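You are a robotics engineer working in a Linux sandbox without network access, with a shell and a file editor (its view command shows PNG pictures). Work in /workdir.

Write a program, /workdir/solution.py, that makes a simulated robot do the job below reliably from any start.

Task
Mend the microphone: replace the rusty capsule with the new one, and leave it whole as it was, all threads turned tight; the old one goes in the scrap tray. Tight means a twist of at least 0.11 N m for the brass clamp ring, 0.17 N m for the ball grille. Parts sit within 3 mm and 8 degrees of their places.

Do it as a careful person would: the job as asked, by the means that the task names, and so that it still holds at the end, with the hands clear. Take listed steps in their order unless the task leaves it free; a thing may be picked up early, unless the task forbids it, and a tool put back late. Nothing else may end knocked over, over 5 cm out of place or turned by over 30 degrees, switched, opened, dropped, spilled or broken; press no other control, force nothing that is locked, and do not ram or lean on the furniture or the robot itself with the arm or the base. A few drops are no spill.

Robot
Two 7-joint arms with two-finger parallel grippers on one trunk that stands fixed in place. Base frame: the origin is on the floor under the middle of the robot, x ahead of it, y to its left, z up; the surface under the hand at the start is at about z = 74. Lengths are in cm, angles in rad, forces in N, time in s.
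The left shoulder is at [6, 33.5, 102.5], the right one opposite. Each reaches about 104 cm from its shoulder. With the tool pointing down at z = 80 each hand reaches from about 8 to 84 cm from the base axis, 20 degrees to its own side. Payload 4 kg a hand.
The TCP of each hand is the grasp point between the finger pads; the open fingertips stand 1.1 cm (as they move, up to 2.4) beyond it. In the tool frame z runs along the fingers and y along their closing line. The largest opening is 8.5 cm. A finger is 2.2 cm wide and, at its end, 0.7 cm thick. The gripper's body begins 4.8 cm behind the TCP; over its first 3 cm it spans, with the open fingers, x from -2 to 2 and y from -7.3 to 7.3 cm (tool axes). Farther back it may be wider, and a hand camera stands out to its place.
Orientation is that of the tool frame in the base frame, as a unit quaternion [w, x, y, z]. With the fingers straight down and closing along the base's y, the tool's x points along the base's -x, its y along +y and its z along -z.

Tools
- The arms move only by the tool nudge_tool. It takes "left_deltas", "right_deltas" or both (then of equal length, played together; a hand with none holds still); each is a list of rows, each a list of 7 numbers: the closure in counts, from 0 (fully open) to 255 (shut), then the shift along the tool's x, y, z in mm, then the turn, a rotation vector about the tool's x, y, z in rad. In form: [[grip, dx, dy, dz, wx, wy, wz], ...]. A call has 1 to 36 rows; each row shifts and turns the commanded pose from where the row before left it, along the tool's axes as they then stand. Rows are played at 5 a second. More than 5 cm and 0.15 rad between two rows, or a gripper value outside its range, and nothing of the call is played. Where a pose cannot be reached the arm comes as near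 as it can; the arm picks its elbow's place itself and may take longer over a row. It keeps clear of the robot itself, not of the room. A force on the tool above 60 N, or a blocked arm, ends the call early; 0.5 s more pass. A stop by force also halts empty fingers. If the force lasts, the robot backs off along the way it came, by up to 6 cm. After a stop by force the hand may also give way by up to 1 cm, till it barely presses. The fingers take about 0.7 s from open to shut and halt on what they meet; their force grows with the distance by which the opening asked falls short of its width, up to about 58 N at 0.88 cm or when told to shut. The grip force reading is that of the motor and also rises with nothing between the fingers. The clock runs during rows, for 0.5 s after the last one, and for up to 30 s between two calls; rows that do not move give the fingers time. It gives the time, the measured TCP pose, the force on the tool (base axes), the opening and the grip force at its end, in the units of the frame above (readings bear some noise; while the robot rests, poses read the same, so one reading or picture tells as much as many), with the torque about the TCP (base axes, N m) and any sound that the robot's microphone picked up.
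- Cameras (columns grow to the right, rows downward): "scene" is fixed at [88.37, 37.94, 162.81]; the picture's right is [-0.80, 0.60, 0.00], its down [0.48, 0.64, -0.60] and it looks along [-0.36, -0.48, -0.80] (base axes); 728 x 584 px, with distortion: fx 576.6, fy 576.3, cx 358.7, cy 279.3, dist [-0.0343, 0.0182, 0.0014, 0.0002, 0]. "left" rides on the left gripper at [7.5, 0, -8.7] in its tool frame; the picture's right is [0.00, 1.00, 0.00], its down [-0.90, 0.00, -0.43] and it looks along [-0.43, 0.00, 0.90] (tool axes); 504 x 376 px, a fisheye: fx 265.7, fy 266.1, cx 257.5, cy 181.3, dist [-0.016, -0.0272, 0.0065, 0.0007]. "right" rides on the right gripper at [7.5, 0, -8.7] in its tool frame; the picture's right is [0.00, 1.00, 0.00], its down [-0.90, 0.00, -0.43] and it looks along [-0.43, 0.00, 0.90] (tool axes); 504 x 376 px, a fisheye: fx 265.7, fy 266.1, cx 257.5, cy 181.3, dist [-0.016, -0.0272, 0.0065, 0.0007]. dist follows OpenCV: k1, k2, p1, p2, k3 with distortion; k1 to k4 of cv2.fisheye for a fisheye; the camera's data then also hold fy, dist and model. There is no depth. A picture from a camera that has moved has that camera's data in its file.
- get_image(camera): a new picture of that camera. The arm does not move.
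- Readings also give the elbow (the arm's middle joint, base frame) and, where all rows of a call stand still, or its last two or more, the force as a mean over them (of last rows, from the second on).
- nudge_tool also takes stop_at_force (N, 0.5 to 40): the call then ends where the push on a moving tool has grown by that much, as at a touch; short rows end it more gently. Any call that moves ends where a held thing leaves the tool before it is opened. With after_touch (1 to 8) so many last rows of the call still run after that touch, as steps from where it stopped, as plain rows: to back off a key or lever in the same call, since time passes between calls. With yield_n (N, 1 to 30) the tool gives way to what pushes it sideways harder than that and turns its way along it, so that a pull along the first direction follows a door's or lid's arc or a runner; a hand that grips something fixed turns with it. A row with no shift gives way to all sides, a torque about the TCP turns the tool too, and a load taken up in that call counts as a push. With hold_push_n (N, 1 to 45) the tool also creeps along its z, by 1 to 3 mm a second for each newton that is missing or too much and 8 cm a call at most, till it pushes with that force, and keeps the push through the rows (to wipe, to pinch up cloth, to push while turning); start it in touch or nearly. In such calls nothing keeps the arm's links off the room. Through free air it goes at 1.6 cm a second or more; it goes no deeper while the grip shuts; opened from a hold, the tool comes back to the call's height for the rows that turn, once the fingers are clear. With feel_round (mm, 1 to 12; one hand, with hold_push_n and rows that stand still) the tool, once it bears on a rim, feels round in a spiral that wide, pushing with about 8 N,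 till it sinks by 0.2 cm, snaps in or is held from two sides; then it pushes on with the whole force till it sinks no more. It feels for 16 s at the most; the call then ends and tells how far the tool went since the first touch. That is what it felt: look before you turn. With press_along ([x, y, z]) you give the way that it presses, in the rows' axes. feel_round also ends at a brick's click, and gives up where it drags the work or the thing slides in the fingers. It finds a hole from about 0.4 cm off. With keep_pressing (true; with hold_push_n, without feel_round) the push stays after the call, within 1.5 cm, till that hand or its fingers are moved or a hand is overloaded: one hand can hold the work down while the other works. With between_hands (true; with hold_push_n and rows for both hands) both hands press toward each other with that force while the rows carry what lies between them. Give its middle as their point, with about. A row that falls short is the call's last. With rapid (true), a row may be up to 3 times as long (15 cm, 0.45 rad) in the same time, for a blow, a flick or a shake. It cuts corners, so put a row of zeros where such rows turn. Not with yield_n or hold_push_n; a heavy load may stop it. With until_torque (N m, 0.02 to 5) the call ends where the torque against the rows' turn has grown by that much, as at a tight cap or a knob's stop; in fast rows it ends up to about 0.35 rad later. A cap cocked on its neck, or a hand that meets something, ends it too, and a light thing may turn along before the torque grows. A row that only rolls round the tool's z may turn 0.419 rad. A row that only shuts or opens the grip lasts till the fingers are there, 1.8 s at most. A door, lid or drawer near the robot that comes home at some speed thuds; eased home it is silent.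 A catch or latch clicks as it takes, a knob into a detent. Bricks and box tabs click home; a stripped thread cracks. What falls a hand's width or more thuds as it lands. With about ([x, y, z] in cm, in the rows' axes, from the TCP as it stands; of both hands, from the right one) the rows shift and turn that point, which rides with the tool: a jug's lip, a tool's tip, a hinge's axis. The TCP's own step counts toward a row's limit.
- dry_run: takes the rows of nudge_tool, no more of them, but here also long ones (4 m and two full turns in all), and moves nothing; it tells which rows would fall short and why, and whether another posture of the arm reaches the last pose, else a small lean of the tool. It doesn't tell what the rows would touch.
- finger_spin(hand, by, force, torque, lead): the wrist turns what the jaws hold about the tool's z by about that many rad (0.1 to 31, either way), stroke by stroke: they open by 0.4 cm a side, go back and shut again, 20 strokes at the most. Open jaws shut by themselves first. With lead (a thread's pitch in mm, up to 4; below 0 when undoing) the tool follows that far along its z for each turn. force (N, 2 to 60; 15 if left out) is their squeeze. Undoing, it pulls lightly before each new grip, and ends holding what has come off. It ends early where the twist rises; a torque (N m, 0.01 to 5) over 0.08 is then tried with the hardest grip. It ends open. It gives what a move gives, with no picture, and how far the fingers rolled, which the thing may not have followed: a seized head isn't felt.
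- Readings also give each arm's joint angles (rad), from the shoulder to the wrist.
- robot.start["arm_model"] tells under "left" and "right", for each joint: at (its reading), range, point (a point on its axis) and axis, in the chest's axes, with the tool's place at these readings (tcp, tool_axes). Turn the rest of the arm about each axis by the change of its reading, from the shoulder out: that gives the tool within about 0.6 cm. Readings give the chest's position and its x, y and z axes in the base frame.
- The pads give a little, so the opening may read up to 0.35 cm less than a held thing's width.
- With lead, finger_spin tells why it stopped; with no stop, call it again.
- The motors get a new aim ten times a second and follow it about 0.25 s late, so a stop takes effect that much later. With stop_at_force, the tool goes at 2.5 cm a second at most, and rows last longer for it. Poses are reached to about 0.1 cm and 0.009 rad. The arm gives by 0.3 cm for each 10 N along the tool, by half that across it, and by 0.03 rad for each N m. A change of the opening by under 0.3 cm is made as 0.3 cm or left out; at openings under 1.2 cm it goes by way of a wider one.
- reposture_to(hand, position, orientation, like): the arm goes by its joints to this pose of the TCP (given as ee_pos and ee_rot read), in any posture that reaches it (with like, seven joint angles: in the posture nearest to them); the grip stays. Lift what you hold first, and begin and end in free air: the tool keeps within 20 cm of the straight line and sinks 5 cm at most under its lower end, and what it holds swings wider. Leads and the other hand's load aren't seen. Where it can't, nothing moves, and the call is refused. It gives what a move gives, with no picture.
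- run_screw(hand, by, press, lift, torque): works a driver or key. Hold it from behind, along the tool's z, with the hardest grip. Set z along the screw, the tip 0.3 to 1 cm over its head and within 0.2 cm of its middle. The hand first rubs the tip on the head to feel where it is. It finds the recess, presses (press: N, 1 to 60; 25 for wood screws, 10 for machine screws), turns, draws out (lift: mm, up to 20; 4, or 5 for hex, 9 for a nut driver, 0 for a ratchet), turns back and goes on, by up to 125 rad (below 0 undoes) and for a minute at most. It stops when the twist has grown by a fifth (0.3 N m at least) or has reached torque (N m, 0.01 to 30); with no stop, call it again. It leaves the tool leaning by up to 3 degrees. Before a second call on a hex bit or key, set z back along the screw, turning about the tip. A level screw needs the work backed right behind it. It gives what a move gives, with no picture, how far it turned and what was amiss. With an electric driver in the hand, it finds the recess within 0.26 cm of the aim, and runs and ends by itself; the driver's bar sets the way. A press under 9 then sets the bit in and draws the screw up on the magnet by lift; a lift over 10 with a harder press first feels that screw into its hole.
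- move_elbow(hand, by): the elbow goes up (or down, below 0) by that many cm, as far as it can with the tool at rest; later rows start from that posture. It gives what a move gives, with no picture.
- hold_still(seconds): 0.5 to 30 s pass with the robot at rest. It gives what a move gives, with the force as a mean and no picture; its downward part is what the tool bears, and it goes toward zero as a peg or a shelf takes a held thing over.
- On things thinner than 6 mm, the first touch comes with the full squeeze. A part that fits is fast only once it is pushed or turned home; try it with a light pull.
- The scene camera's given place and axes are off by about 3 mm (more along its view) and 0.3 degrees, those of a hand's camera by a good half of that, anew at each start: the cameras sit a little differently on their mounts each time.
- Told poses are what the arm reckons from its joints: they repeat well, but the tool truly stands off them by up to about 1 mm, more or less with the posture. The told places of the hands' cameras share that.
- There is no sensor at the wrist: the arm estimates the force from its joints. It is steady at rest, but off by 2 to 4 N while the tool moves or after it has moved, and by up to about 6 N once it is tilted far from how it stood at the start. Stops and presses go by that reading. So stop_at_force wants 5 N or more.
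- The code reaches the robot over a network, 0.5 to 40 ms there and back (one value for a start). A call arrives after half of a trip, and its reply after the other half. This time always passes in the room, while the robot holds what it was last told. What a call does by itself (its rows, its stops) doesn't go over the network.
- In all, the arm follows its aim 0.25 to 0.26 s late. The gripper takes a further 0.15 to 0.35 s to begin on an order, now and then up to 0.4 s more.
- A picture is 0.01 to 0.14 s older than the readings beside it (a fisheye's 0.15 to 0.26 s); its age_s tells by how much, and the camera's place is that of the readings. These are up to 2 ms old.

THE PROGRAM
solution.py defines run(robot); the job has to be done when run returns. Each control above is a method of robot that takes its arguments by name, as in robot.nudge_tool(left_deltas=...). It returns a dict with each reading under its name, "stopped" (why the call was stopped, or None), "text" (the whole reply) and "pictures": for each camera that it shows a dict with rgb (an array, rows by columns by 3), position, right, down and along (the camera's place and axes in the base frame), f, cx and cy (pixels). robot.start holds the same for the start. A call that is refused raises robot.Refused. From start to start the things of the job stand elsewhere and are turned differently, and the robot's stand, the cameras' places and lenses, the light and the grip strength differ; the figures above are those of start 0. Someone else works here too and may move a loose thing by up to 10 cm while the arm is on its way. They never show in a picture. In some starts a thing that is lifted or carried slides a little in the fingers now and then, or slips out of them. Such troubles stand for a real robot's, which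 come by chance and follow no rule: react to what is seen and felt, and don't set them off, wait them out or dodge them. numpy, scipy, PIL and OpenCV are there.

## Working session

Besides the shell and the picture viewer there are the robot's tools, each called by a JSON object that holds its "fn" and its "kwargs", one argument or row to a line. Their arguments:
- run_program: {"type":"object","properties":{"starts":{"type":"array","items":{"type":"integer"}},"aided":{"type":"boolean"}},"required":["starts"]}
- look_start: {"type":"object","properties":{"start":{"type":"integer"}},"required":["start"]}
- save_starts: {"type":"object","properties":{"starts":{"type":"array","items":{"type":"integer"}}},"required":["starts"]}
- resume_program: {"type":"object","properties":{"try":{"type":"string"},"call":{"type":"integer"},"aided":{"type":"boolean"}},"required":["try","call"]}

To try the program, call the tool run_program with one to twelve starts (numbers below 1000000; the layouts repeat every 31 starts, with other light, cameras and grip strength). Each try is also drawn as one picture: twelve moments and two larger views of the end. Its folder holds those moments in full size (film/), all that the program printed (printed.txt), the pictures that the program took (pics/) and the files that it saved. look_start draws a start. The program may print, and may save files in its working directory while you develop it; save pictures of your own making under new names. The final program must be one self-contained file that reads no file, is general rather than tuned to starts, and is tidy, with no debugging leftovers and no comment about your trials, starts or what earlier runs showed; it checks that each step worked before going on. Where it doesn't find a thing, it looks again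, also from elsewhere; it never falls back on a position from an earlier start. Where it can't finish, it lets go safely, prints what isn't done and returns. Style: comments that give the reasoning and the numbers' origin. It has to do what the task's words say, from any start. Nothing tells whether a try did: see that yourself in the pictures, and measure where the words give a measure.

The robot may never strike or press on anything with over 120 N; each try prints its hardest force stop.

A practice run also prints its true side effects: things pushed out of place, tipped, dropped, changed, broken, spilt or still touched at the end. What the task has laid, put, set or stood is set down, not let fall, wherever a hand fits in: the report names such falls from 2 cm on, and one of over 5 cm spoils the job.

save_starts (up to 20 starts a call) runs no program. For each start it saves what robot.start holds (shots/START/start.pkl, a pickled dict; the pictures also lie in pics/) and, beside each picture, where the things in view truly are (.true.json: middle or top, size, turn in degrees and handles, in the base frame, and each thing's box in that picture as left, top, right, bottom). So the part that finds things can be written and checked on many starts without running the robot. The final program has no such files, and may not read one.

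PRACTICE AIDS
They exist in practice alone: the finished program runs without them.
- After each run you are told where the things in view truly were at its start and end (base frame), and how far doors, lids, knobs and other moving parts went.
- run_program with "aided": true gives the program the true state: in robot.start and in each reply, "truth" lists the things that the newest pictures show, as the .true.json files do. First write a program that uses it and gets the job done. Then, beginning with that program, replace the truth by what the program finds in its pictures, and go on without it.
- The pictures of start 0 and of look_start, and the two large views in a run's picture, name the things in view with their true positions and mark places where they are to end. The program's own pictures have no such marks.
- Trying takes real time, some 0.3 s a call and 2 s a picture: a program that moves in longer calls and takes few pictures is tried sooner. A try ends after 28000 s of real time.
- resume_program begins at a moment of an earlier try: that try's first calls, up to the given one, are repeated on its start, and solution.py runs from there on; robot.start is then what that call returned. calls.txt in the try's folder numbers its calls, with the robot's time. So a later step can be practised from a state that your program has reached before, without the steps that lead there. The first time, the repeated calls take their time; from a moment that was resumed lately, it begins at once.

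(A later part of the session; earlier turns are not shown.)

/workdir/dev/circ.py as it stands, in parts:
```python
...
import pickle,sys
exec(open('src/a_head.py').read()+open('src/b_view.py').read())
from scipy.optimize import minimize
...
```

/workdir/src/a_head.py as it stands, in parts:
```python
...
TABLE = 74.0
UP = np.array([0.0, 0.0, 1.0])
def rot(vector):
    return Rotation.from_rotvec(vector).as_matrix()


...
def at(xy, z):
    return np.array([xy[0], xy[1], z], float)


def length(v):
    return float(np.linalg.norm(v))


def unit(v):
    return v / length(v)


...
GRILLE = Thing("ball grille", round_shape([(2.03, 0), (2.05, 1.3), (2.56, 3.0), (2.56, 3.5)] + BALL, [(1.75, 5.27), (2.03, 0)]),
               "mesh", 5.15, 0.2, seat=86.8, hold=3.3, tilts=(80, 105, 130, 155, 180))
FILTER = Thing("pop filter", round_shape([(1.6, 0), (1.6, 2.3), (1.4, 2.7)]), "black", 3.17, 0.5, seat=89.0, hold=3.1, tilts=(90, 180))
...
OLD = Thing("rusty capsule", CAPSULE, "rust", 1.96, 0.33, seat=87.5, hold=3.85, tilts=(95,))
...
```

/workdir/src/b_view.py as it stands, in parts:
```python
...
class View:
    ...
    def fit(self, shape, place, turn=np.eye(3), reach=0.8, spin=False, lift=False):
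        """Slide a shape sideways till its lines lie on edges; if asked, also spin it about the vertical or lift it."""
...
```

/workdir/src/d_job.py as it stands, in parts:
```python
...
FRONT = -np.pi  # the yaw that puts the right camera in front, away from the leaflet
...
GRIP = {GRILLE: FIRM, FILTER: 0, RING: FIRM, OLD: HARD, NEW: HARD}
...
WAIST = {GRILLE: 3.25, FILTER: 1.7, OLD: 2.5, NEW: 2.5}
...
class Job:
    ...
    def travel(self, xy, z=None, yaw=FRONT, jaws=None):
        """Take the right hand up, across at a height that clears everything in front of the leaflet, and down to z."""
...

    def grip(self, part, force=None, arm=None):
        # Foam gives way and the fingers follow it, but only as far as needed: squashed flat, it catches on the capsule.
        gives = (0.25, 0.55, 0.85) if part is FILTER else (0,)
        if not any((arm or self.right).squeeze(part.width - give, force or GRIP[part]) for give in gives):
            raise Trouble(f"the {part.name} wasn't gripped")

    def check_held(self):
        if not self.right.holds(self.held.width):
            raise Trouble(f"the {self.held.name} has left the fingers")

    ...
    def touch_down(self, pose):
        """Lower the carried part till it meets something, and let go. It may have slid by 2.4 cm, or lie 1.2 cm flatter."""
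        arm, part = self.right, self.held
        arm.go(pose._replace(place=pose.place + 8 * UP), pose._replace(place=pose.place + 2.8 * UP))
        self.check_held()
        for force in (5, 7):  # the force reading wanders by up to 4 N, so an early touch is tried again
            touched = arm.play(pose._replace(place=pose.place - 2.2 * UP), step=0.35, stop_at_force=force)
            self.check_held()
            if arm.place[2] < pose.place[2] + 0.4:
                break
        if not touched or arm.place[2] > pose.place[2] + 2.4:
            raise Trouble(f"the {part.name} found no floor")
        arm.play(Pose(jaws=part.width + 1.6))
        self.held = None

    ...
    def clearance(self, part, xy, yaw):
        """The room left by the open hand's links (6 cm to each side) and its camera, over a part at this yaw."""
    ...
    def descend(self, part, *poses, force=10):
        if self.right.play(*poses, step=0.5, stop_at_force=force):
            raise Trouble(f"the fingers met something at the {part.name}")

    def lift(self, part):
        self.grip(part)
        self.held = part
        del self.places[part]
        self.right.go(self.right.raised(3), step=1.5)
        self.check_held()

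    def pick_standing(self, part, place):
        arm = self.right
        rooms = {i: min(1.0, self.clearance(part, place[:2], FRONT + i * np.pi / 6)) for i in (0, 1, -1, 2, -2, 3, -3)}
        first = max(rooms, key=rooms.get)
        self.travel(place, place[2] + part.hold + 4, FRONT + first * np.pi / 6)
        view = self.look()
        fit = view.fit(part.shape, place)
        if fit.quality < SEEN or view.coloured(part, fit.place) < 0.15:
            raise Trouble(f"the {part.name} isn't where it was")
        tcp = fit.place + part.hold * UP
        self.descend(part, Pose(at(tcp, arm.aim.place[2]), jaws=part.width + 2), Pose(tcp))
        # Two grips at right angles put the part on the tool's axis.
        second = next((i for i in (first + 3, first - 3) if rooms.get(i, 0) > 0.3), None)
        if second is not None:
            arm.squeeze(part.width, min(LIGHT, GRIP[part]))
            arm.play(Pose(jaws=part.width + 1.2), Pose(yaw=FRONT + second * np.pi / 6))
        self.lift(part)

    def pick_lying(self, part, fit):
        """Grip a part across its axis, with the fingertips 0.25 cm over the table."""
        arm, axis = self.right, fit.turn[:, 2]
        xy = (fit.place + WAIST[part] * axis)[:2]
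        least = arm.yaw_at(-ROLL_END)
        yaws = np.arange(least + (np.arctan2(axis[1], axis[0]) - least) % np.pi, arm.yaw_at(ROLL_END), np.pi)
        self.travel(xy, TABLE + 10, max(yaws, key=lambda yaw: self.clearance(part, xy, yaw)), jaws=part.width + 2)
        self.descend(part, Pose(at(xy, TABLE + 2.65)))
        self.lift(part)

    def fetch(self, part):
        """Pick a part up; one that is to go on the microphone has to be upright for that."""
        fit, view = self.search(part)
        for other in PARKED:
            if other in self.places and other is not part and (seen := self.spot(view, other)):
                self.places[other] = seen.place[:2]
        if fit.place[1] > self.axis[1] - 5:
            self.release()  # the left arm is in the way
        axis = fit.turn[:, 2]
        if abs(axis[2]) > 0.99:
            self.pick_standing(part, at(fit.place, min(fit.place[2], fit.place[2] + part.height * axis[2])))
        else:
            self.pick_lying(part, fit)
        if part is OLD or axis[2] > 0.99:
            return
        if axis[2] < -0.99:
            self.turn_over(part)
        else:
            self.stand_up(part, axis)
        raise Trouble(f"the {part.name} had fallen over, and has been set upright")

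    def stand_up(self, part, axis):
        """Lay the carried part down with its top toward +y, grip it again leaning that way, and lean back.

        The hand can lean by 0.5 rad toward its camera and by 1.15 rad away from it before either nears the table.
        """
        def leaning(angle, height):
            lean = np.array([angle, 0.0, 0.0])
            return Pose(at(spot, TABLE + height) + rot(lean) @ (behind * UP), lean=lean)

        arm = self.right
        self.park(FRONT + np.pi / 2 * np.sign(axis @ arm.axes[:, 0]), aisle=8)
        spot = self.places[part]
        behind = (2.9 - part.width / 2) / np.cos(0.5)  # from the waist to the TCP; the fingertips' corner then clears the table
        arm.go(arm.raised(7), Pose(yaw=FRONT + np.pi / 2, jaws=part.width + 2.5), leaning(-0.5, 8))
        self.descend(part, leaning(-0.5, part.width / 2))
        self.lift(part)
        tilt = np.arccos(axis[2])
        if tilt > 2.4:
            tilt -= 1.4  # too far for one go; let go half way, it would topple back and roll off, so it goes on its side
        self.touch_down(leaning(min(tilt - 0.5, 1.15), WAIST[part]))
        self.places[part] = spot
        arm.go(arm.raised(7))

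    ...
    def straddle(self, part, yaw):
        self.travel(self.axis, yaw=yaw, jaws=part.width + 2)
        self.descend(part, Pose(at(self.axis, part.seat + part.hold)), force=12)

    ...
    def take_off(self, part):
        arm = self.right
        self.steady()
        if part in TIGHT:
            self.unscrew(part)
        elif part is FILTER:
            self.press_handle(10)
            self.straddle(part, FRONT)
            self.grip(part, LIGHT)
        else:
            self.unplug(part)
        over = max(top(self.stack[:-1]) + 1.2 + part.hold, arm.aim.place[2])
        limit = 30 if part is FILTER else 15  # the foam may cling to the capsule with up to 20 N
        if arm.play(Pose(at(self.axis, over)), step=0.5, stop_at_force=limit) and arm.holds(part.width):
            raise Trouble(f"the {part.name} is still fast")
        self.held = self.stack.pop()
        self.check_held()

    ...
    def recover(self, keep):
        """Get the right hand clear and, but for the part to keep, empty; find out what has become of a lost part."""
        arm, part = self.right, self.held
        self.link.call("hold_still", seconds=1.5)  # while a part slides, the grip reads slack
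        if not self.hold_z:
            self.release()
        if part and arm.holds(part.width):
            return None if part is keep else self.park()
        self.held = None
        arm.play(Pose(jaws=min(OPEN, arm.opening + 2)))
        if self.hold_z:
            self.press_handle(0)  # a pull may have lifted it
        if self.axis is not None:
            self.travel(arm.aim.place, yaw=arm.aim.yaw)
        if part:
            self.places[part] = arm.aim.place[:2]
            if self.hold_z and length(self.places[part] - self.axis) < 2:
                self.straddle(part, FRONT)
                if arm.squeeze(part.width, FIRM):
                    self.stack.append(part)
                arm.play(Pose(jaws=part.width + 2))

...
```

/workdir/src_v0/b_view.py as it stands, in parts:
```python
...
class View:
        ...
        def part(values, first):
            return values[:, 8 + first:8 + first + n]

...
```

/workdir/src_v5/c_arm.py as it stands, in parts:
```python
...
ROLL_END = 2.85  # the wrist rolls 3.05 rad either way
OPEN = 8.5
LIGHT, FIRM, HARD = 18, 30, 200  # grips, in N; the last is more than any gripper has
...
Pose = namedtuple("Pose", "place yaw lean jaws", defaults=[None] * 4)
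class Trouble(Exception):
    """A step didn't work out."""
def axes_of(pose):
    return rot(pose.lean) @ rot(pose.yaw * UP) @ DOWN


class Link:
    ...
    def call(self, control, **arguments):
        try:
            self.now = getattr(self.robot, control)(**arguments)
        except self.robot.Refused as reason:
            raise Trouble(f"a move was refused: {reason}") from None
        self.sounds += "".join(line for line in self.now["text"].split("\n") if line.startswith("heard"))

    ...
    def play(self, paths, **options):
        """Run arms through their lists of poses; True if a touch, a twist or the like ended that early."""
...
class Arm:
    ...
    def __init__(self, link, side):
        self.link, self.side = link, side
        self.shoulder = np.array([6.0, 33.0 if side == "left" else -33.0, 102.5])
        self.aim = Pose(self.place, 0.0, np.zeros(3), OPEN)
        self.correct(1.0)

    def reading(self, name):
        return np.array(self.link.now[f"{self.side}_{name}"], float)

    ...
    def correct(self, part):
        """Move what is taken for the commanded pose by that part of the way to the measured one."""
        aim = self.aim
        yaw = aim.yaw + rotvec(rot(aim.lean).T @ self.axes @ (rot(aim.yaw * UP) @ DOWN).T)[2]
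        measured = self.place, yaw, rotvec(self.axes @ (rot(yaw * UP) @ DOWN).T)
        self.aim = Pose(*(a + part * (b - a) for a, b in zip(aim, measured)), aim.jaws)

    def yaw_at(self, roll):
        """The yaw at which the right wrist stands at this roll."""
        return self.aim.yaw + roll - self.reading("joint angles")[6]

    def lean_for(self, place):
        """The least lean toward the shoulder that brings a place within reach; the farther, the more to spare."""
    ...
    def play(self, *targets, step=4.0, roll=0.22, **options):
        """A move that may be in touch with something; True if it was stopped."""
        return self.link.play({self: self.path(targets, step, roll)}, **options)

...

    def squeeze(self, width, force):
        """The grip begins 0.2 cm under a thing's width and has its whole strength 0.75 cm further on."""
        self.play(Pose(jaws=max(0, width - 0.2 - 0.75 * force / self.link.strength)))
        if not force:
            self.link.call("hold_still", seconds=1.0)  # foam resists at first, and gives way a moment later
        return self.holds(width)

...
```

```bash
cd /workdir; python3 - <<'E'
s=open('src/c_arm.py').read()
a=s.index("    def squeeze(self")
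s=s[:a]+'''    def squeeze(self, width, force, give=0.0):
        """The grip begins 0.2 cm under a thing's width, less what foam gives, and has its whole strength 0.75 cm further on."""
        self.play(Pose(jaws=max(0, width - give - 0.2 - 0.75 * force / self.link.strength)))
        if give:
            self.link.call("hold_still", seconds=1.0)  # foam resists at first, and gives way a moment later
        self.span = width - (1.3 if give else 0.3), width + 0.3
        return self.holds()

    def holds(self):
        """Whether the jaws still have what they last shut on; empty, they read under 0.5 N, and foam gives 5 N a cm."""
        return self.reading("finger_force") > 0.75 and self.span[0] < self.opening < self.span[1]

'''
s=s.replace('''        self.aim = Pose(self.place, 0.0, np.zeros(3), OPEN)
        self.correct(1.0)
''','''        self.span = 0.0, 0.0  # the openings that go with the last grip
        self.aim = Pose(self.place, 0.0, np.zeros(3), OPEN)
        self.correct(1.0)
''')
open('src/c_arm.py','w').write(s)

s=open('src/a_head.py').read()
s=s.replace('"mesh", 5.15, 0.2,','"mesh", 5.15, 0.25,')
open('src/a_head.py','w').write(s)

s=open('src/d_job.py').read()
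def rep(a,b,n=1):
    global s
    assert s.count(a)==n,(a,s.count(a)); s=s.replace(a,b)
rep('''    def grip(self, part, force=None, arm=None):
        # Foam gives way and the fingers follow it, but only as far as needed: squashed flat, it catches on the capsule.
        gives = (0.25, 0.55, 0.85) if part is FILTER else (0,)
        if not any((arm or self.right).squeeze(part.width - give, force or GRIP[part]) for give in gives):
''','''    def grip(self, part, force=None, arm=None, width=None):
        if not any((arm or self.right).squeeze(width or part.width, force or GRIP[part], give) for give in part.gives):
''')
rep("if not self.right.holds(self.held.width):","if not self.right.holds():")
rep("arm.play(Pose(jaws=part.width + 1.6))","arm.play(Pose(jaws=min(OPEN, arm.span[1] + 1.3)))")
rep("and arm.holds(part.width):\n            raise","and arm.holds():\n            raise")
rep("if part and arm.holds(part.width):","if part and arm.holds():")
rep("arm.squeeze(part.width, min(LIGHT, GRIP[part]))","arm.squeeze(part.width, min(LIGHT, GRIP[part]), part.gives[0] / 2)")
rep('''            if self.hold_z and length(self.places[part] - self.axis) < 2:
                self.straddle(part, FRONT)
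                if arm.squeeze(part.width, FIRM):
''','''            if self.hold_z and length(self.places[part] - self.axis) < 10:  # the arm takes that far to stop
                self.straddle(part, FRONT)
                if arm.squeeze(part.width, LIGHT if part is FILTER else FIRM, part.gives[0]):
''')
rep('''    def lift(self, part):
        self.grip(part)
''','''    def lift(self, part, width=None):
        self.grip(part, width=width)
''')
a=s.index("    def pick_lying("); b=s.index("    def fetch(")
s=s[:a]+'''    def astride(self, part, xy, yaw, lean, width):
        """The pose with the open jaws round a lying part, and the lowest corner of a finger 0.25 cm over the table."""
        x, y, z = np.abs(axes_of(Pose(yaw=yaw, lean=lean))[2])
        behind = 2.4 + (0.25 + 1.1 * x + (width / 2 + 1.7) * y - part.width / 2) / z
        return Pose(at(xy, TABLE + part.width / 2) + rot(lean) @ (behind * UP), yaw, lean, min(OPEN, width + 2))

    def pick_lying(self, part, fit):
        """Grip a part across its axis or, where it has rolled against something, by its ends."""
        arm, axis = self.right, fit.turn[:, 2]
        along = unit(axis[:2])
        extent = part.shape[0] @ fit.turn[:2].T @ along
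        lean = arm.lean_for(fit.place + 2 * UP)
        options = []
        for quarter in range(-7, 4):
            yaw, across = np.arctan2(along[1], along[0]) + quarter * np.pi / 2, quarter % 2 == 0
            width = part.width if across else np.ptp(extent)
            xy = fit.place[:2] + (WAIST[part] * axis[:2] if across else (extent.min() + width / 2) * along)
            pose = self.astride(part, xy, yaw, lean, width)
            tips = xy + np.outer((-1, 1), (width / 2 + 1.35) * axes_of(pose)[:2, 1])
            room = min(np.linalg.norm(tips - place, axis=1).min() - thing.width / 2 - 1.1
                       for thing, place in self.places.items() if thing is not part)
            if arm.yaw_at(-ROLL_END) < yaw < arm.yaw_at(ROLL_END):
                merit = min(room, 0.8) + 0.3 * across + 0.1 * min(self.clearance(part, xy, yaw), 1) - pose.place[2]
                options.append((merit, pose, width, across))
        _, pose, width, across = max(options, key=lambda option: option[0])
        self.travel(pose.place, TABLE + 10, pose.yaw, pose.jaws)
        self.descend(part, pose)
        self.lift(part, width)
        return across and length(lean) < 0.15

'''+s[b:]
a=s.index("        if fit.place[1] > self.axis[1] - 5:"); b=s.index("    def stand_up(")
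s=s[:a]+'''        axis = fit.turn[:, 2]
        if abs(axis[2]) > 0.99:
            self.pick_standing(part, at(fit.place, min(fit.place[2], fit.place[2] + part.height * axis[2])))
            right_it = self.turn_over
        elif self.pick_lying(part, fit):
            right_it = self.stand_up
        else:
            right_it = self.clear_away
        if part is not OLD and axis[2] < 0.99:
            right_it(part, axis)
            raise Trouble(f"the {part.name} had fallen over")

'''+s[b:]
open('src/d_job.py','w').write(s)
E
grep -n "def fetch" -A75 src/d_job.py
```

```text
327:    def fetch(self, part):
328-        """Pick a part up; one that is to go on the microphone has to be upright for that."""
329-        fit, view = self.search(part)
330-        for other in PARKED:
331-            if other in self.places and other is not part and (seen := self.spot(view, other)):
332-                self.places[other] = seen.place[:2]
333-        axis = fit.turn[:, 2]
334-        if abs(axis[2]) > 0.99:
335-            self.pick_standing(part, at(fit.place, min(fit.place[2], fit.place[2] + part.height * axis[2])))
336-            right_it = self.turn_over
337-        elif self.pick_lying(part, fit):
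338-            right_it = self.stand_up
339-        else:
340-            right_it = self.clear_away
341-        if part is not OLD and axis[2] < 0.99:
342-            right_it(part, axis)
343-            raise Trouble(f"the {part.name} had fallen over")
344-
345-    def stand_up(self, part, axis):
346-        """Lay the carried part down with its top toward +y, grip it again leaning that way, and lean back.
347-
348-        The hand can lean by 0.5 rad toward its camera and by 1.15 rad away from it before either nears the table.
349-        """
350-        def leaning(angle, height):
351-            lean = np.array([angle, 0.0, 0.0])
352-            return Pose(at(spot, TABLE + height) + rot(lean) @ (behind * UP), lean=lean)
353-
354-        arm = self.right
355-        self.park(FRONT + np.pi / 2 * np.sign(axis @ arm.axes[:, 0]), aisle=8)
356-        spot = self.places[part]
357-        behind = (2.9 - part.width / 2) / np.cos(0.5)  # from the waist to the TCP; the fingertips' corner then clears the table
358-        arm.go(arm.raised(7), Pose(yaw=FRONT + np.pi / 2, jaws=part.width + 2.5), leaning(-0.5, 8))
359-        self.descend(part, leaning(-0.5, part.width / 2))
360-        self.lift(part)
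361-        tilt = np.arccos(axis[2])
362-        if tilt > 2.4:
363-            tilt -= 1.4  # too far for one go; let go half way, it would topple back and roll off, so it goes on its side
364-        self.touch_down(leaning(min(tilt - 0.5, 1.15), WAIST[part]))
365-        self.places[part] = spot
366-        arm.go(arm.raised(7))
367-
368-    def turn_over(self, part):
369-        """The left hand takes the carried part from the side, rolls it by half a turn and hands it back."""
370-        arm, left = self.right, self.left
371-        tcp = MEETING + (part.hold - part.height / 2) * UP
372-        self.release()
373-        self.travel(tcp, tcp[2])
374-        self.check_held()
375-        # The left fingertips reach only 0.8 cm past the part's middle, so a right finger has room between them.
376-        self.way_in = [Pose(MEETING + (0, 12, 0), lean=SIDEWAYS)]
377-        left.go(*self.way_in, Pose(jaws=part.width + 2))
378-        left.go(Pose(MEETING + (0, 1.6, 0), lean=SIDEWAYS), step=2)
379-        self.grip(part, arm=left)
380-        arm.play(Pose(jaws=part.width + 1))
381-        arm.go(arm.raised(5.5))
382-        left.go(Pose(yaw=left.aim.yaw + np.pi))
383-        arm.go(Pose(tcp), step=1)
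384-        self.grip(part)
385-        self.release()
386-
387-    # Taking apart
388-
389-    def straddle(self, part, yaw):
390-        self.travel(self.axis, yaw=yaw, jaws=part.width + 2)
391-        self.descend(part, Pose(at(self.axis, part.seat + part.hold)), force=12)
392-
393-    def unscrew(self, part):
394-        arm, left = self.right, self.left
395-        self.press_handle(8)
396-        self.straddle(part, arm.yaw_at(-ROLL_END + 0.2))
397-        z = part.seat + part.hold
398-        for stroke in range(7):
399-            self.grip(part, FIRM if stroke < 4 else HARD)
400-            gap, end = arm.place[2] - left.place[2], arm.yaw_at(ROLL_END)
401-            rise = PITCH * (end - arm.aim.yaw) / (2 * np.pi)
402-            # At the top of its thread a part blocks unless it is drawn up, so each stroke draws it by 1.5 mm,
```

```bash
cd /workdir && wc -l src/*.py && cat src/a_head.py src/b_view.py
```

```text
   80 src/a_head.py
  207 src/b_view.py
  159 src/c_arm.py
  677 src/d_job.py
 1123 total
"""Replace the capsule of a vocal microphone that stands in a service stand.

The handle sits loose in its stand, so the left hand holds it from the side while the right hand
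works from above: grille, pop filter and clamp ring come off and are parked on the table, the rusty
capsule goes to the scrap tray, the new one is pushed home, and the parts go back in reverse order.
Lengths are in cm and in the base frame, angles in rad, forces in N, twists in N m.
"""
import time
from collections import namedtuple

import cv2
import numpy as np
from scipy.spatial.transform import Rotation

TABLE = 74.0
UP = np.array([0.0, 0.0, 1.0])


def rot(vector):
    return Rotation.from_rotvec(vector).as_matrix()


def rotvec(matrix):
    return Rotation.from_matrix(matrix).as_rotvec()


def at(xy, z):
    return np.array([xy[0], xy[1], z], float)


def length(v):
    return float(np.linalg.norm(v))


def unit(v):
    return v / length(v)


# A shape is a list of point sets: first its body, of which the silhouette shows, then sharp circles
# on its top or under its foot. Heights count from its foot. All sizes were measured in the hand cameras' pictures.
def round_shape(outline, circles=()):
    a = np.linspace(0, 2 * np.pi, 48, endpoint=False)
    return [np.vstack([np.c_[r * np.cos(a), r * np.sin(a), 0 * a + h] for r, h in rings])
            for rings in [outline] + [[circle] for circle in circles]]


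def box_shape(x, y, z):
    return [np.array([[i * x, j * y, k * z] for i in (-0.5, 0.5) for j in (-0.5, 0.5) for k in (0, 1)])]


# A thing is found by its colour, the width of its patch in a plan of the table, and the least score
# that tells it from look-alikes. A part also has its seat (the height of its foot on the microphone)
# and its hold, the height of the TCP over its foot. The fingertips reach 2.4 cm beyond the TCP, so
# these holds keep them 0.2 cm over the ring's foot and the capsule's flange, and 0.7 cm over the foot
# of the filter, which sits on a ring of its own width.
class Thing:
    def __init__(self, name, shape, colour, width, least, seat=None, hold=None, tilts=()):
        self.name, self.shape, self.colour, self.width, self.least = name, shape, colour, width, least
        self.seat, self.hold, self.height = seat, hold, shape[0][:, 2].max()
        self.tilts = np.radians(tilts)  # at which it can come to rest after a fall


BALL = [(2.5 * np.cos(a), 3.25 + 2.5 * np.sin(a)) for a in np.radians([-45, -25, 25, 45, 65, 85])]
GRILLE = Thing("ball grille", round_shape([(2.03, 0), (2.05, 1.3), (2.56, 3.0), (2.56, 3.5)] + BALL, [(1.75, 5.27), (2.03, 0)]),
               "mesh", 5.15, 0.25, seat=86.8, hold=3.3, tilts=(80, 105, 130, 155, 180))
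FILTER = Thing("pop filter", round_shape([(1.6, 0), (1.6, 2.3), (1.4, 2.7)]), "black", 3.17, 0.5, seat=89.0, hold=3.1, tilts=(90, 180))
RING = Thing("clamp ring", round_shape([(1.55, 0), (1.55, 1.35)], [(1.03, 1.35), (1.26, 0)]), "brass", 3.17, 0.5, seat=87.6, hold=2.6, tilts=(180,))
CAPSULE = round_shape([(0.58, 0), (1.17, 0.9), (1.17, 1.2), (0.98, 3.5), (0.9, 3.6)], [(0.91, 3.6)])
OLD = Thing("rusty capsule", CAPSULE, "rust", 1.96, 0.33, seat=87.5, hold=3.85, tilts=(95,))
NEW = Thing("new capsule", CAPSULE, "trim", 1.96, 0.2, seat=87.5, hold=3.85, tilts=(95,))
# The bare top of the handle: two threaded steps and the capsule's socket.
NECK = Thing("neck", round_shape([(1.88, 0), (1.88, 0.6), (1.77, 1.35), (1.28, 2.2)], [(0.7, 2.2), (1.28, 2.2), (1.77, 1.35)]),
             None, 3.76, None, seat=86.2)
STAND = Thing("stand", round_shape([(5.96, 0), (5.96, 1.4), (5.76, 1.6)]), "black", 10.0, 0.4)  # its foot plate
BLOCK = Thing("wooden block", box_shape(6.0, 6.0, 1.8), "wood", 6.0, 0.4)
TRAY = Thing("scrap tray", box_shape(12.7, 8.7, 2.5), "red", 10.0, 0.6)
IN_BLOCK = TABLE + 0.9  # the foot of the new capsule as it waits in the block
TRAY_FLOOR = TABLE + 0.4


# ---------------------------------------------------------------------------------------- seeing

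CELL = 0.25  # side of a cell in the plans of the table
PLAN = np.stack(np.meshgrid(np.arange(30, 100, CELL), np.arange(-65, 55, CELL), indexing="ij"), -1)

# Where a shape was found, how it is turned, and what share of its lines lie on edges in the picture.
Fit = namedtuple("Fit", "place turn quality")


def disc(radius):
    n = int(radius / CELL)
    return (np.hypot(*np.mgrid[-n:n + 1, -n:n + 1]) <= radius / CELL).astype(np.float32)


def share(mask, outer, inner=0.0):
    """For each cell of a plan, the share of the disc or annulus round it that the mask covers."""
    whole, hole = disc(outer), disc(inner) * (inner > 0)
    total = [cv2.filter2D(mask.astype(np.float32), -1, k, borderType=cv2.BORDER_CONSTANT)
             for k in (whole, hole)]
    return (total[0] - total[1]) / (whole.sum() - hole.sum())


def sample(image, pixels):
    pixels = pixels.astype(np.float32)
    return cv2.remap(np.asarray(image, np.float32), pixels[..., 0], pixels[..., 1], cv2.INTER_LINEAR)


class View:
    """A picture with its camera. Things are told from the green table top by their colour."""

    def __init__(self, picture, eye=None):
        self.picture = picture
        self.eye = np.array(picture["position"] if eye is None else eye, float)
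        self.axes = np.array([picture["right"], picture["down"], picture["along"]], float)
        rgb = cv2.GaussianBlur(picture["rgb"].astype(np.float32), (0, 0), 0.7)
        # After a square root, the grain is about as strong in dark as in light places.
        down, right = np.gradient(np.sqrt(rgb), axis=(0, 1))
        self.slopes = np.dstack([np.sum(a * b, 2) for a, b in ((right, right), (right, down), (down, down))])
        # Ratios of the channels hold in shadow; the offset keeps the grain of black things small.
        log = np.log(rgb + 12)
        colour = np.dstack([log[..., 0] - log[..., 1], log[..., 1] - log[..., 2], log.mean(2)])
        seen = self.plan(colour)[::4, ::4].reshape(-1, 3)
        green = seen[(seen[:, 0] < -0.12) & (seen[:, 1] > -0.05)]
        # Each picture has its own cast and exposure, so all colours count from the table's.
        table = np.median(green, 0) if len(green) > 50 else np.array([-0.3, 0.15, 4.9])
        redder, yellower, lighter = np.moveaxis(colour - table, 2, 0)
        self.table = (np.abs(redder) < 0.16) & (np.abs(yellower) < 0.14) & (lighter > -0.85)
        self.colours = {name: mask & ~self.table for name, mask in dict(
            black=(lighter < -0.45) & (redder < 0.55) & (yellower < 0.15),
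            red=(redder > 0.7) & (yellower < 0.25),
            wood=(redder > 0.15) & (redder < 0.9) & (yellower > -0.03) & (lighter > -0.5),
            brass=yellower > 0.15,
            trim=(yellower > 0.27) & (lighter > -0.25),
            rust=(redder > 0.4) & (yellower > 0.1)).items()}
        # The new capsule's trim is its gold top and a narrow blue band.
        self.colours["trim"] |= cv2.dilate((yellower < -0.36).astype(np.uint8), np.ones((9, 9))) > 0
        # The grille's mesh is grey, and has steep slopes in all directions; an edge has them in one.
        xx, xy, yy, tint = np.moveaxis(cv2.GaussianBlur(np.dstack([self.slopes, yellower]), (0, 0), 2.5), 2, 0)
        self.colours["mesh"] = ((xx + yy) / 2 - np.hypot((xx - yy) / 2, xy) > 0.2 ** 2) & (tint < 0.02) & (redder < 0.55)

    def project(self, points):
        x, y, z = np.moveaxis((points - self.eye) @ self.axes.T, -1, 0)
        k = self.picture["dist"]
        if self.picture["model"] == "fisheye":
            r = np.hypot(x, y) + 1e-9
            t = np.arctan2(r, z)
            s = t * np.polyval([k[3], k[2], k[1], k[0], 1], t * t) / r
            u, v, valid = x * s, y * s, t < 1.05  # beyond this angle the lens shows black
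        else:
            valid = z > 1
            x, y = x / np.maximum(z, 1), y / np.maximum(z, 1)
            q = x * x + y * y
            s = np.polyval([k[4], k[1], k[0], 1], q)
            u = x * s + 2 * k[2] * x * y + k[3] * (q + 2 * x * x)
            v = y * s + k[2] * (q + 2 * y * y) + 2 * k[3] * x * y
        pixels = np.stack([self.picture["f"] * u + self.picture["cx"],
                           self.picture["fy"] * v + self.picture["cy"]], -1)
        return np.where(valid[..., None], pixels, -1e4)

    def plan(self, image, z=TABLE):
        """The image as it would look from straight above, if all it shows lay at height z."""
        return sample(image, self.project(np.dstack([PLAN, np.full(PLAN.shape[:2], z)])))

    def contour(self, points, count):
        """Evenly spaced points on the silhouette of a convex body, with pixels and outward normals."""
        rays = points - self.eye
        along = unit(rays.mean(0))
        across = unit(np.cross(self.axes[1], along))
        flat = np.c_[rays @ across, rays @ np.cross(along, across)] / (rays @ along)[:, None]
        hull = cv2.convexHull((1000 * flat).astype(np.float32), returnPoints=False).ravel()
        hull = np.r_[hull, hull[0]]
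        way = np.r_[0, np.cumsum(np.linalg.norm(np.diff(flat[hull], axis=0), axis=1))]
        stops = (np.arange(count) + 0.5) / count * way[-1]
        rim, ahead, behind = (np.stack([np.interp((stops + d * way[-1]) % way[-1], way, c)
                                        for c in points[hull].T], -1) for d in (0, 0.004, -0.004))
        pixels = self.project(rim)
        normals = (self.project(ahead) - self.project(behind))[:, ::-1] * [1, -1]
        normals /= np.linalg.norm(normals, axis=1, keepdims=True) + 1e-9
        return rim, pixels, normals * np.sign(np.sum(normals * (pixels - pixels.mean(0))))

    def lines(self, shape, place, turn):
        """Points along the lines of a shape that show, with pixels, normals and whether they are on its silhouette."""
        facing = unit(self.eye - place) @ turn[:, 2]  # a circle seen nearly edge-on would match any straight line
        lines = [self.contour(points @ turn.T + place, 36 if i else 72) for i, points in enumerate(shape)
                 if i == 0 or (facing if points[:, 2].any() else -facing) > 0.4]
        rim, pixels, normals = (np.vstack(values) for values in zip(*lines))
        return rim, pixels, normals, np.arange(len(rim)) < 72

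    def edge(self, pixels, normals, outer):
        """How steep the picture is along the normals, and how well (0 to 1) that fits a thing's edge.

        The grain makes slopes of up to 0.2, a clear edge 0.7 or more. A slope across the normal is
        a sign of texture, and a silhouette counts in full only where the table begins.
        """
        xx, xy, yy = np.moveaxis(sample(self.slopes, pixels), -1, 0)
        x, y = normals[:, :1], normals[:, 1:]
        square = np.clip(x * x * xx + 2 * x * y * xy + y * y * yy, 0, xx + yy)
        along, across = np.sqrt(square), np.sqrt(xx + yy - square)
        begins = sample(self.table, pixels + 2.5 * normals[:, None]) - sample(self.table, pixels - 2.5 * normals[:, None])
        return along, np.clip((along - across - 0.15) / 0.5, 0, 1) * np.where(outer[:, None] & (begins < 0.4), 0.4, 1)

    def fit(self, shape, place, turn=np.eye(3), reach=0.8, spin=False, lift=False):
        """Slide a shape sideways till its lines lie on edges; if asked, also spin it about the vertical or lift it."""
        place = np.array(place, float)
        scale = self.picture["f"] / length(place + turn @ shape[0].mean(0) - self.eye)  # pixels a cm
        rim, pixels, normals, outer = self.lines(shape, place, turn)
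        if pixels.min() < -1e3:
            return Fit(place, turn, 0.0)
        # First the best of all shifts within reach, so that a texture or a neighbour can't mislead.
        grid = np.linspace(-reach, reach, 2 * int(np.clip(reach * scale / 1.2, 2, 20)) + 1)
        shifts = np.stack(np.meshgrid(grid, grid), -1).reshape(-1, 2)
        motion = np.stack([self.project(rim + move) - pixels for move in 0.1 * np.eye(3)[:2]], 1) / 0.1
        votes = self.edge(pixels[:, None] + shifts @ motion, normals, outer)[1].sum(0)
        place += at(shifts[votes.argmax()], 0)
        # Then least squares on the edges nearby, with ever less weight for stray ones.
        steps = np.arange(-5, 5.1, 0.5)
        for width in ([4.0, 3.0, 3.0] if spin or lift else []) + [2.0, 1.4, 1.0, 1.0]:
            rim, pixels, normals, outer = self.lines(shape, place, turn)
            slope, weights = self.edge(pixels[:, None] + steps[:, None] * normals[:, None], normals, outer)
            before, slope, after = slope[:, :-2], slope[:, 1:-1], slope[:, 2:]
            weights = weights[:, 1:-1] * ((slope > before) & (slope >= after))
            offsets = steps[1:-1] + 0.25 * np.clip((after - before) / (2 * slope - before - after + 1e-9), -1, 1)
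            near = weights / (1 + (offsets / width) ** 2) ** 2
            offset, weight = offsets[np.arange(len(rim)), near.argmax(1)], near.max(1)
            moves = [[1, 0, 0], [0, 1, 0], UP * lift, np.cross(UP, rim - place) * spin]
            rates = np.stack([np.sum((self.project(rim + 0.01 * np.array(move)) - pixels) * normals, 1) / 0.01
                              for move in moves], 1)
            normal = rates.T @ (weight[:, None] * rates) + 0.01 * scale ** 2 * np.eye(4)
            step = np.linalg.solve(normal, rates.T @ (weight * offset))
            place, turn = place + step[:3], rot(step[3] * UP) @ turn
        return Fit(place, turn, float((weights * (np.abs(offsets) < 1.3)).max(1).mean()))

    def covers(self, mask, points, sizes=(0.2, 0.45, 0.6, 0.7, 0.8, 0.9)):
        """The share that the mask covers of copies of a body's silhouette in these relative sizes."""
        _, pixels, _ = self.contour(points, 24)
        return float(sample(mask, pixels.mean(0) + np.multiply.outer(sizes, pixels - pixels.mean(0))).mean())

    def coloured(self, thing, place, turn=np.eye(3)):
        """The share of a thing's silhouette at that place that has its colour."""
        return self.covers(self.colours[thing.colour], thing.shape[0] @ turn.T + place)

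    def spots(self, colour, radius, z, count=4):
        """The likeliest middles of patches of that colour and size, with table round them."""
        score = share(self.plan(self.colours[colour], z), radius)
        score *= share(self.plan(self.table, z), 1.5 * radius + 1.7, 1.5 * radius + 0.7)
        found = []
        while len(found) < count and score.max() > 0.12:
            found.append(PLAN[np.unravel_index(score.argmax(), score.shape)])
            score[np.linalg.norm(PLAN - found[-1], axis=2) < 2 * radius + 1] = 0
        return found

    def find_tray(self):
        """The rectangle round a red patch of the tray's size; its walls add up to 2 cm, and the fingers may hide a part."""
        red = (self.plan(self.colours["red"], TABLE + TRAY.height / 2) > 0.5).astype(np.uint8)
        for patch in cv2.findContours(red.T.copy(), cv2.RETR_EXTERNAL, cv2.CHAIN_APPROX_SIMPLE)[0]:
            middle, sides, degrees = cv2.minAreaRect(patch)
            filled = cv2.contourArea(patch) / max(1, np.prod(sides))
            if np.abs(CELL * np.sort(sides) - (9.7, 13.7)).max() < 1.8 and filled > TRAY.least:
                yaw = np.radians(degrees + 90 * (sides[0] < sides[1]))
                return Fit(at(PLAN[0, 0] + CELL * np.array(middle), TABLE), rot(yaw * UP), filled)
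        return None

    def rests(self, thing, xy, fallen, reach=0.8):
        """A fit for each way in which a thing may rest near xy; its colour and table round it count toward the quality."""
        turns = [rot(yaw * UP) for yaw in (np.arange(6) * np.pi / 12 if thing is BLOCK else [0])]
        turns += [rot(yaw * UP) @ rot([0, tilt, 0]) for tilt in thing.tilts if fallen
                  for yaw in np.arange(12 if tilt < 3 else 1) * np.pi / 6]
        for turn in turns:
            place = at(xy - thing.height / 2 * turn[:2, 2], TABLE - (thing.shape[0] @ turn[2]).min())
            place, turn, quality = self.fit(thing.shape, place, turn, reach, spin=thing is BLOCK or abs(turn[2, 2]) < 0.99)
            body, colour = thing.shape[0] @ turn.T + place, self.coloured(thing, place, turn)
            quality *= colour if thing is GRILLE else min(1, 2 * colour)  # only the grille is coloured all over
            quality *= min(1, 1.4 * self.covers(self.table, body, (1.2, 1.35)))
            # Outlines are much the same either way round, but a capsule's foot is black, as is the grille's inside.
            if fallen and (thing.shape is CAPSULE or (thing is GRILLE and unit(place - self.eye) @ turn[:, 2] > 0.4)):
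                quality *= 0.5 + 0.7 * self.covers(self.colours["black"], body[thing.shape[0][:, 2] < 1])
            yield Fit(place, turn, quality)

    def find(self, thing, fallen=False, others=()):
        """The best fit of a thing on the table, or None. Others are the middles of things that it isn't."""
        if thing is TRAY:
            return self.find_tray()
        z = TABLE + thing.height / 2
        fits = [fit for xy in self.spots(thing.colour, thing.width / 2, z)
                if all(length(np.cross(other - self.eye, unit(at(xy, z) - self.eye))) > 1.5 for other in others)
                for fit in self.rests(thing, xy, fallen, 1 + thing.width / 8) if fit.quality > thing.least]
        return max(fits, key=lambda fit: fit.quality, default=None)
```

```bash
cd /workdir && cat src/c_arm.py
```

```text
# ---------------------------------------------------------------------------------------- moving

DOWN = np.diag([-1.0, 1.0, -1.0])  # the tool's axes with the fingers down, at yaw 0
HAND = 31.0  # from the wrist to the TCP, by the arm's model
REACH = 72.8  # from the shoulder to the wrist; stretched straight it is 73.5
ROLL_END = 2.85  # the wrist rolls 3.05 rad either way
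OPEN = 8.5
LIGHT, FIRM, HARD = 18, 30, 200  # grips, in N; the last is more than any gripper has

# The tool is turned by yaw about the vertical and then tipped over by the rotation vector lean; jaws
# is the opening asked for. What a target leaves out stays as it was, but a new place gets its own lean.
Pose = namedtuple("Pose", "place yaw lean jaws", defaults=[None] * 4)


class Trouble(Exception):
    """A step didn't work out."""


def axes_of(pose):
    return rot(pose.lean) @ rot(pose.yaw * UP) @ DOWN


class Link:
    """The robot with its latest readings, and what it has heard."""

    def __init__(self, robot):
        self.robot, self.now, self.sounds = robot, robot.start, ""
        self.strength = 58.0  # of the grippers; the first hard grip tells the true figure
        self.arms = Arm(self, "left"), Arm(self, "right")

    def call(self, control, **arguments):
        try:
            self.now = getattr(self.robot, control)(**arguments)
        except self.robot.Refused as reason:
            raise Trouble(f"a move was refused: {reason}") from None
        self.sounds += "".join(line for line in self.now["text"].split("\n") if line.startswith("heard"))

    def picture(self, camera):
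        time.sleep(0.3)  # a picture is up to 0.26 s old, and has to show the arm at rest
        reply = self.robot.get_image(camera=camera)
        self.now = {**self.now, **reply}
        return reply["pictures"][camera]

    def play(self, paths, **options):
        """Run arms through their lists of poses; True if a touch, a twist or the like ended that early."""
        for first in range(0, max(map(len, paths.values())), 36):
            batch = {arm: poses[first:first + 36] for arm, poses in paths.items()}
            self.call("nudge_tool", **{f"{arm.side}_deltas": arm.rows(poses) for arm, poses in batch.items()}, **options)
            if self.now["stopped"] or "feel_round" in options:
                # Now the rows of both arms count from where the tools stand.
                for arm in self.arms:
                    arm.aim = min(batch.get(arm) or [arm.aim], key=arm.miss)
                    arm.correct(1.0)
                return True
            for arm, poses in batch.items():
                arm.aim = poses[-1]
        return False


class Arm:
    """One arm. Rows count from the commanded pose, not the measured one, so that pose is kept here."""

    def __init__(self, link, side):
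        self.link, self.side = link, side
        self.shoulder = np.array([6.0, 33.0 if side == "left" else -33.0, 102.5])
        self.span = 0.0, 0.0  # the openings that go with the last grip
        self.aim = Pose(self.place, 0.0, np.zeros(3), OPEN)
        self.correct(1.0)

    def reading(self, name):
        return np.array(self.link.now[f"{self.side}_{name}"], float)

    place = property(lambda self: self.reading("ee_pos"))
    axes = property(lambda self: Rotation.from_quat(np.roll(self.reading("ee_rot"), -1)).as_matrix())
    force = property(lambda self: self.reading("contact_force"))
    twist = property(lambda self: self.reading("torque")[2])
    opening = property(lambda self: float(self.reading("opening")))

    def miss(self, pose):
        return length(self.place - pose.place) + 10 * length(rotvec(self.axes.T @ axes_of(pose)))

    def correct(self, part):
        """Move what is taken for the commanded pose by that part of the way to the measured one."""
        aim = self.aim
        yaw = aim.yaw + rotvec(rot(aim.lean).T @ self.axes @ (rot(aim.yaw * UP) @ DOWN).T)[2]
        measured = self.place, yaw, rotvec(self.axes @ (rot(yaw * UP) @ DOWN).T)
        self.aim = Pose(*(a + part * (b - a) for a, b in zip(aim, measured)), aim.jaws)

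    def yaw_at(self, roll):
        """The yaw at which the right wrist stands at this roll."""
        return self.aim.yaw + roll - self.reading("joint angles")[6]

    def lean_for(self, place):
        """The least lean toward the shoulder that brings a place within reach; the farther, the more to spare."""
        out = unit(at(place - self.shoulder, 0))
        for angle in np.arange(0, 0.95, 0.004):
            lean = angle * np.cross(out, UP)
            if length(place + rot(lean) @ (HAND * UP) - self.shoulder) <= REACH - 5 * angle:
                break
        return lean

    def path(self, targets, step=4.0, roll=0.22):
        """The poses, row by row, on straight lines through the targets."""
        poses, start = [], self.aim
        for end in targets:
            if end.place is not None:
                place = np.array(end.place, float)
                end = end._replace(place=place, lean=self.lean_for(place) if end.lean is None else end.lean)
            end = Pose(*(a if b is None else b for a, b in zip(start, end)))
            way, tip, turn = length(end.place - start.place), length(end.lean - start.lean), abs(end.yaw - start.yaw)
            # A row may turn by 0.15 rad, or by more if it only rolls and shifts by less than 1 mm.
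            count = min(max(way / step, (tip + turn) / min(roll, 0.14)), max(way / min(step, 0.09), turn / roll, tip / 0.005))
            count = max(1, int(np.ceil(count - 1e-6)))
            poses += [Pose(*(a + (b - a) * (i + 1) / count for a, b in zip(start[:3], end)), end.jaws)
                      for i in range(count)]
            start = end
        return poses

    def rows(self, poses):
        return [[float(np.clip(255 * (1 - b.jaws / OPEN), 0, 255)),
                 *np.round(10 * axes_of(a).T @ (b.place - a.place), 6).tolist(),
                 *np.round(rotvec(axes_of(a).T @ axes_of(b)), 7).tolist()]
                for a, b in zip([self.aim] + poses, poses)]

    def play(self, *targets, step=4.0, roll=0.22, **options):
        """A move that may be in touch with something; True if it was stopped."""
        return self.link.play({self: self.path(targets, step, roll)}, **options)

    def go(self, *targets, step=4.0):
        """A move through free air, checked at its end."""
        if self.play(*targets, step=step):
            raise Trouble(f"the {self.side} arm {self.link.now['stopped']}")
        if self.miss(self.aim) > 1.0:
            self.correct(1.0)
            raise Trouble(f"the {self.side} arm fell short")
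        self.correct(0.3)  # a little each time, since the readings scatter by half a mm

    def take_posture(self, pose, joints):
        """The start may have the shoulder flipped, with its first joint near the end of its range."""
        turn = np.roll(Rotation.from_matrix(axes_of(pose)).as_quat(), 1)
        self.link.call("reposture_to", hand=self.side, position=list(pose.place), orientation=turn.tolist(), like=joints)
        self.aim = pose._replace(place=np.array(pose.place, float), jaws=self.aim.jaws)
        self.correct(1.0)

    def raised(self, by):
        return Pose(self.aim.place + by * UP, lean=self.aim.lean)

    def squeeze(self, width, force, give=0.0):
        """The grip begins 0.2 cm under a thing's width, less what foam gives, and has its whole strength 0.75 cm further on."""
        self.play(Pose(jaws=max(0, width - give - 0.2 - 0.75 * force / self.link.strength)))
        if give:
            self.link.call("hold_still", seconds=1.0)  # foam resists at first, and gives way a moment later
        self.span = width - (1.3 if give else 0.3), width + 0.3
        return self.holds()

    def holds(self):
        """Whether the jaws still have what they last shut on; empty, they read under 0.5 N, and foam gives 5 N a cm."""
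        return self.reading("finger_force") > 0.75 and self.span[0] < self.opening < self.span[1]
```

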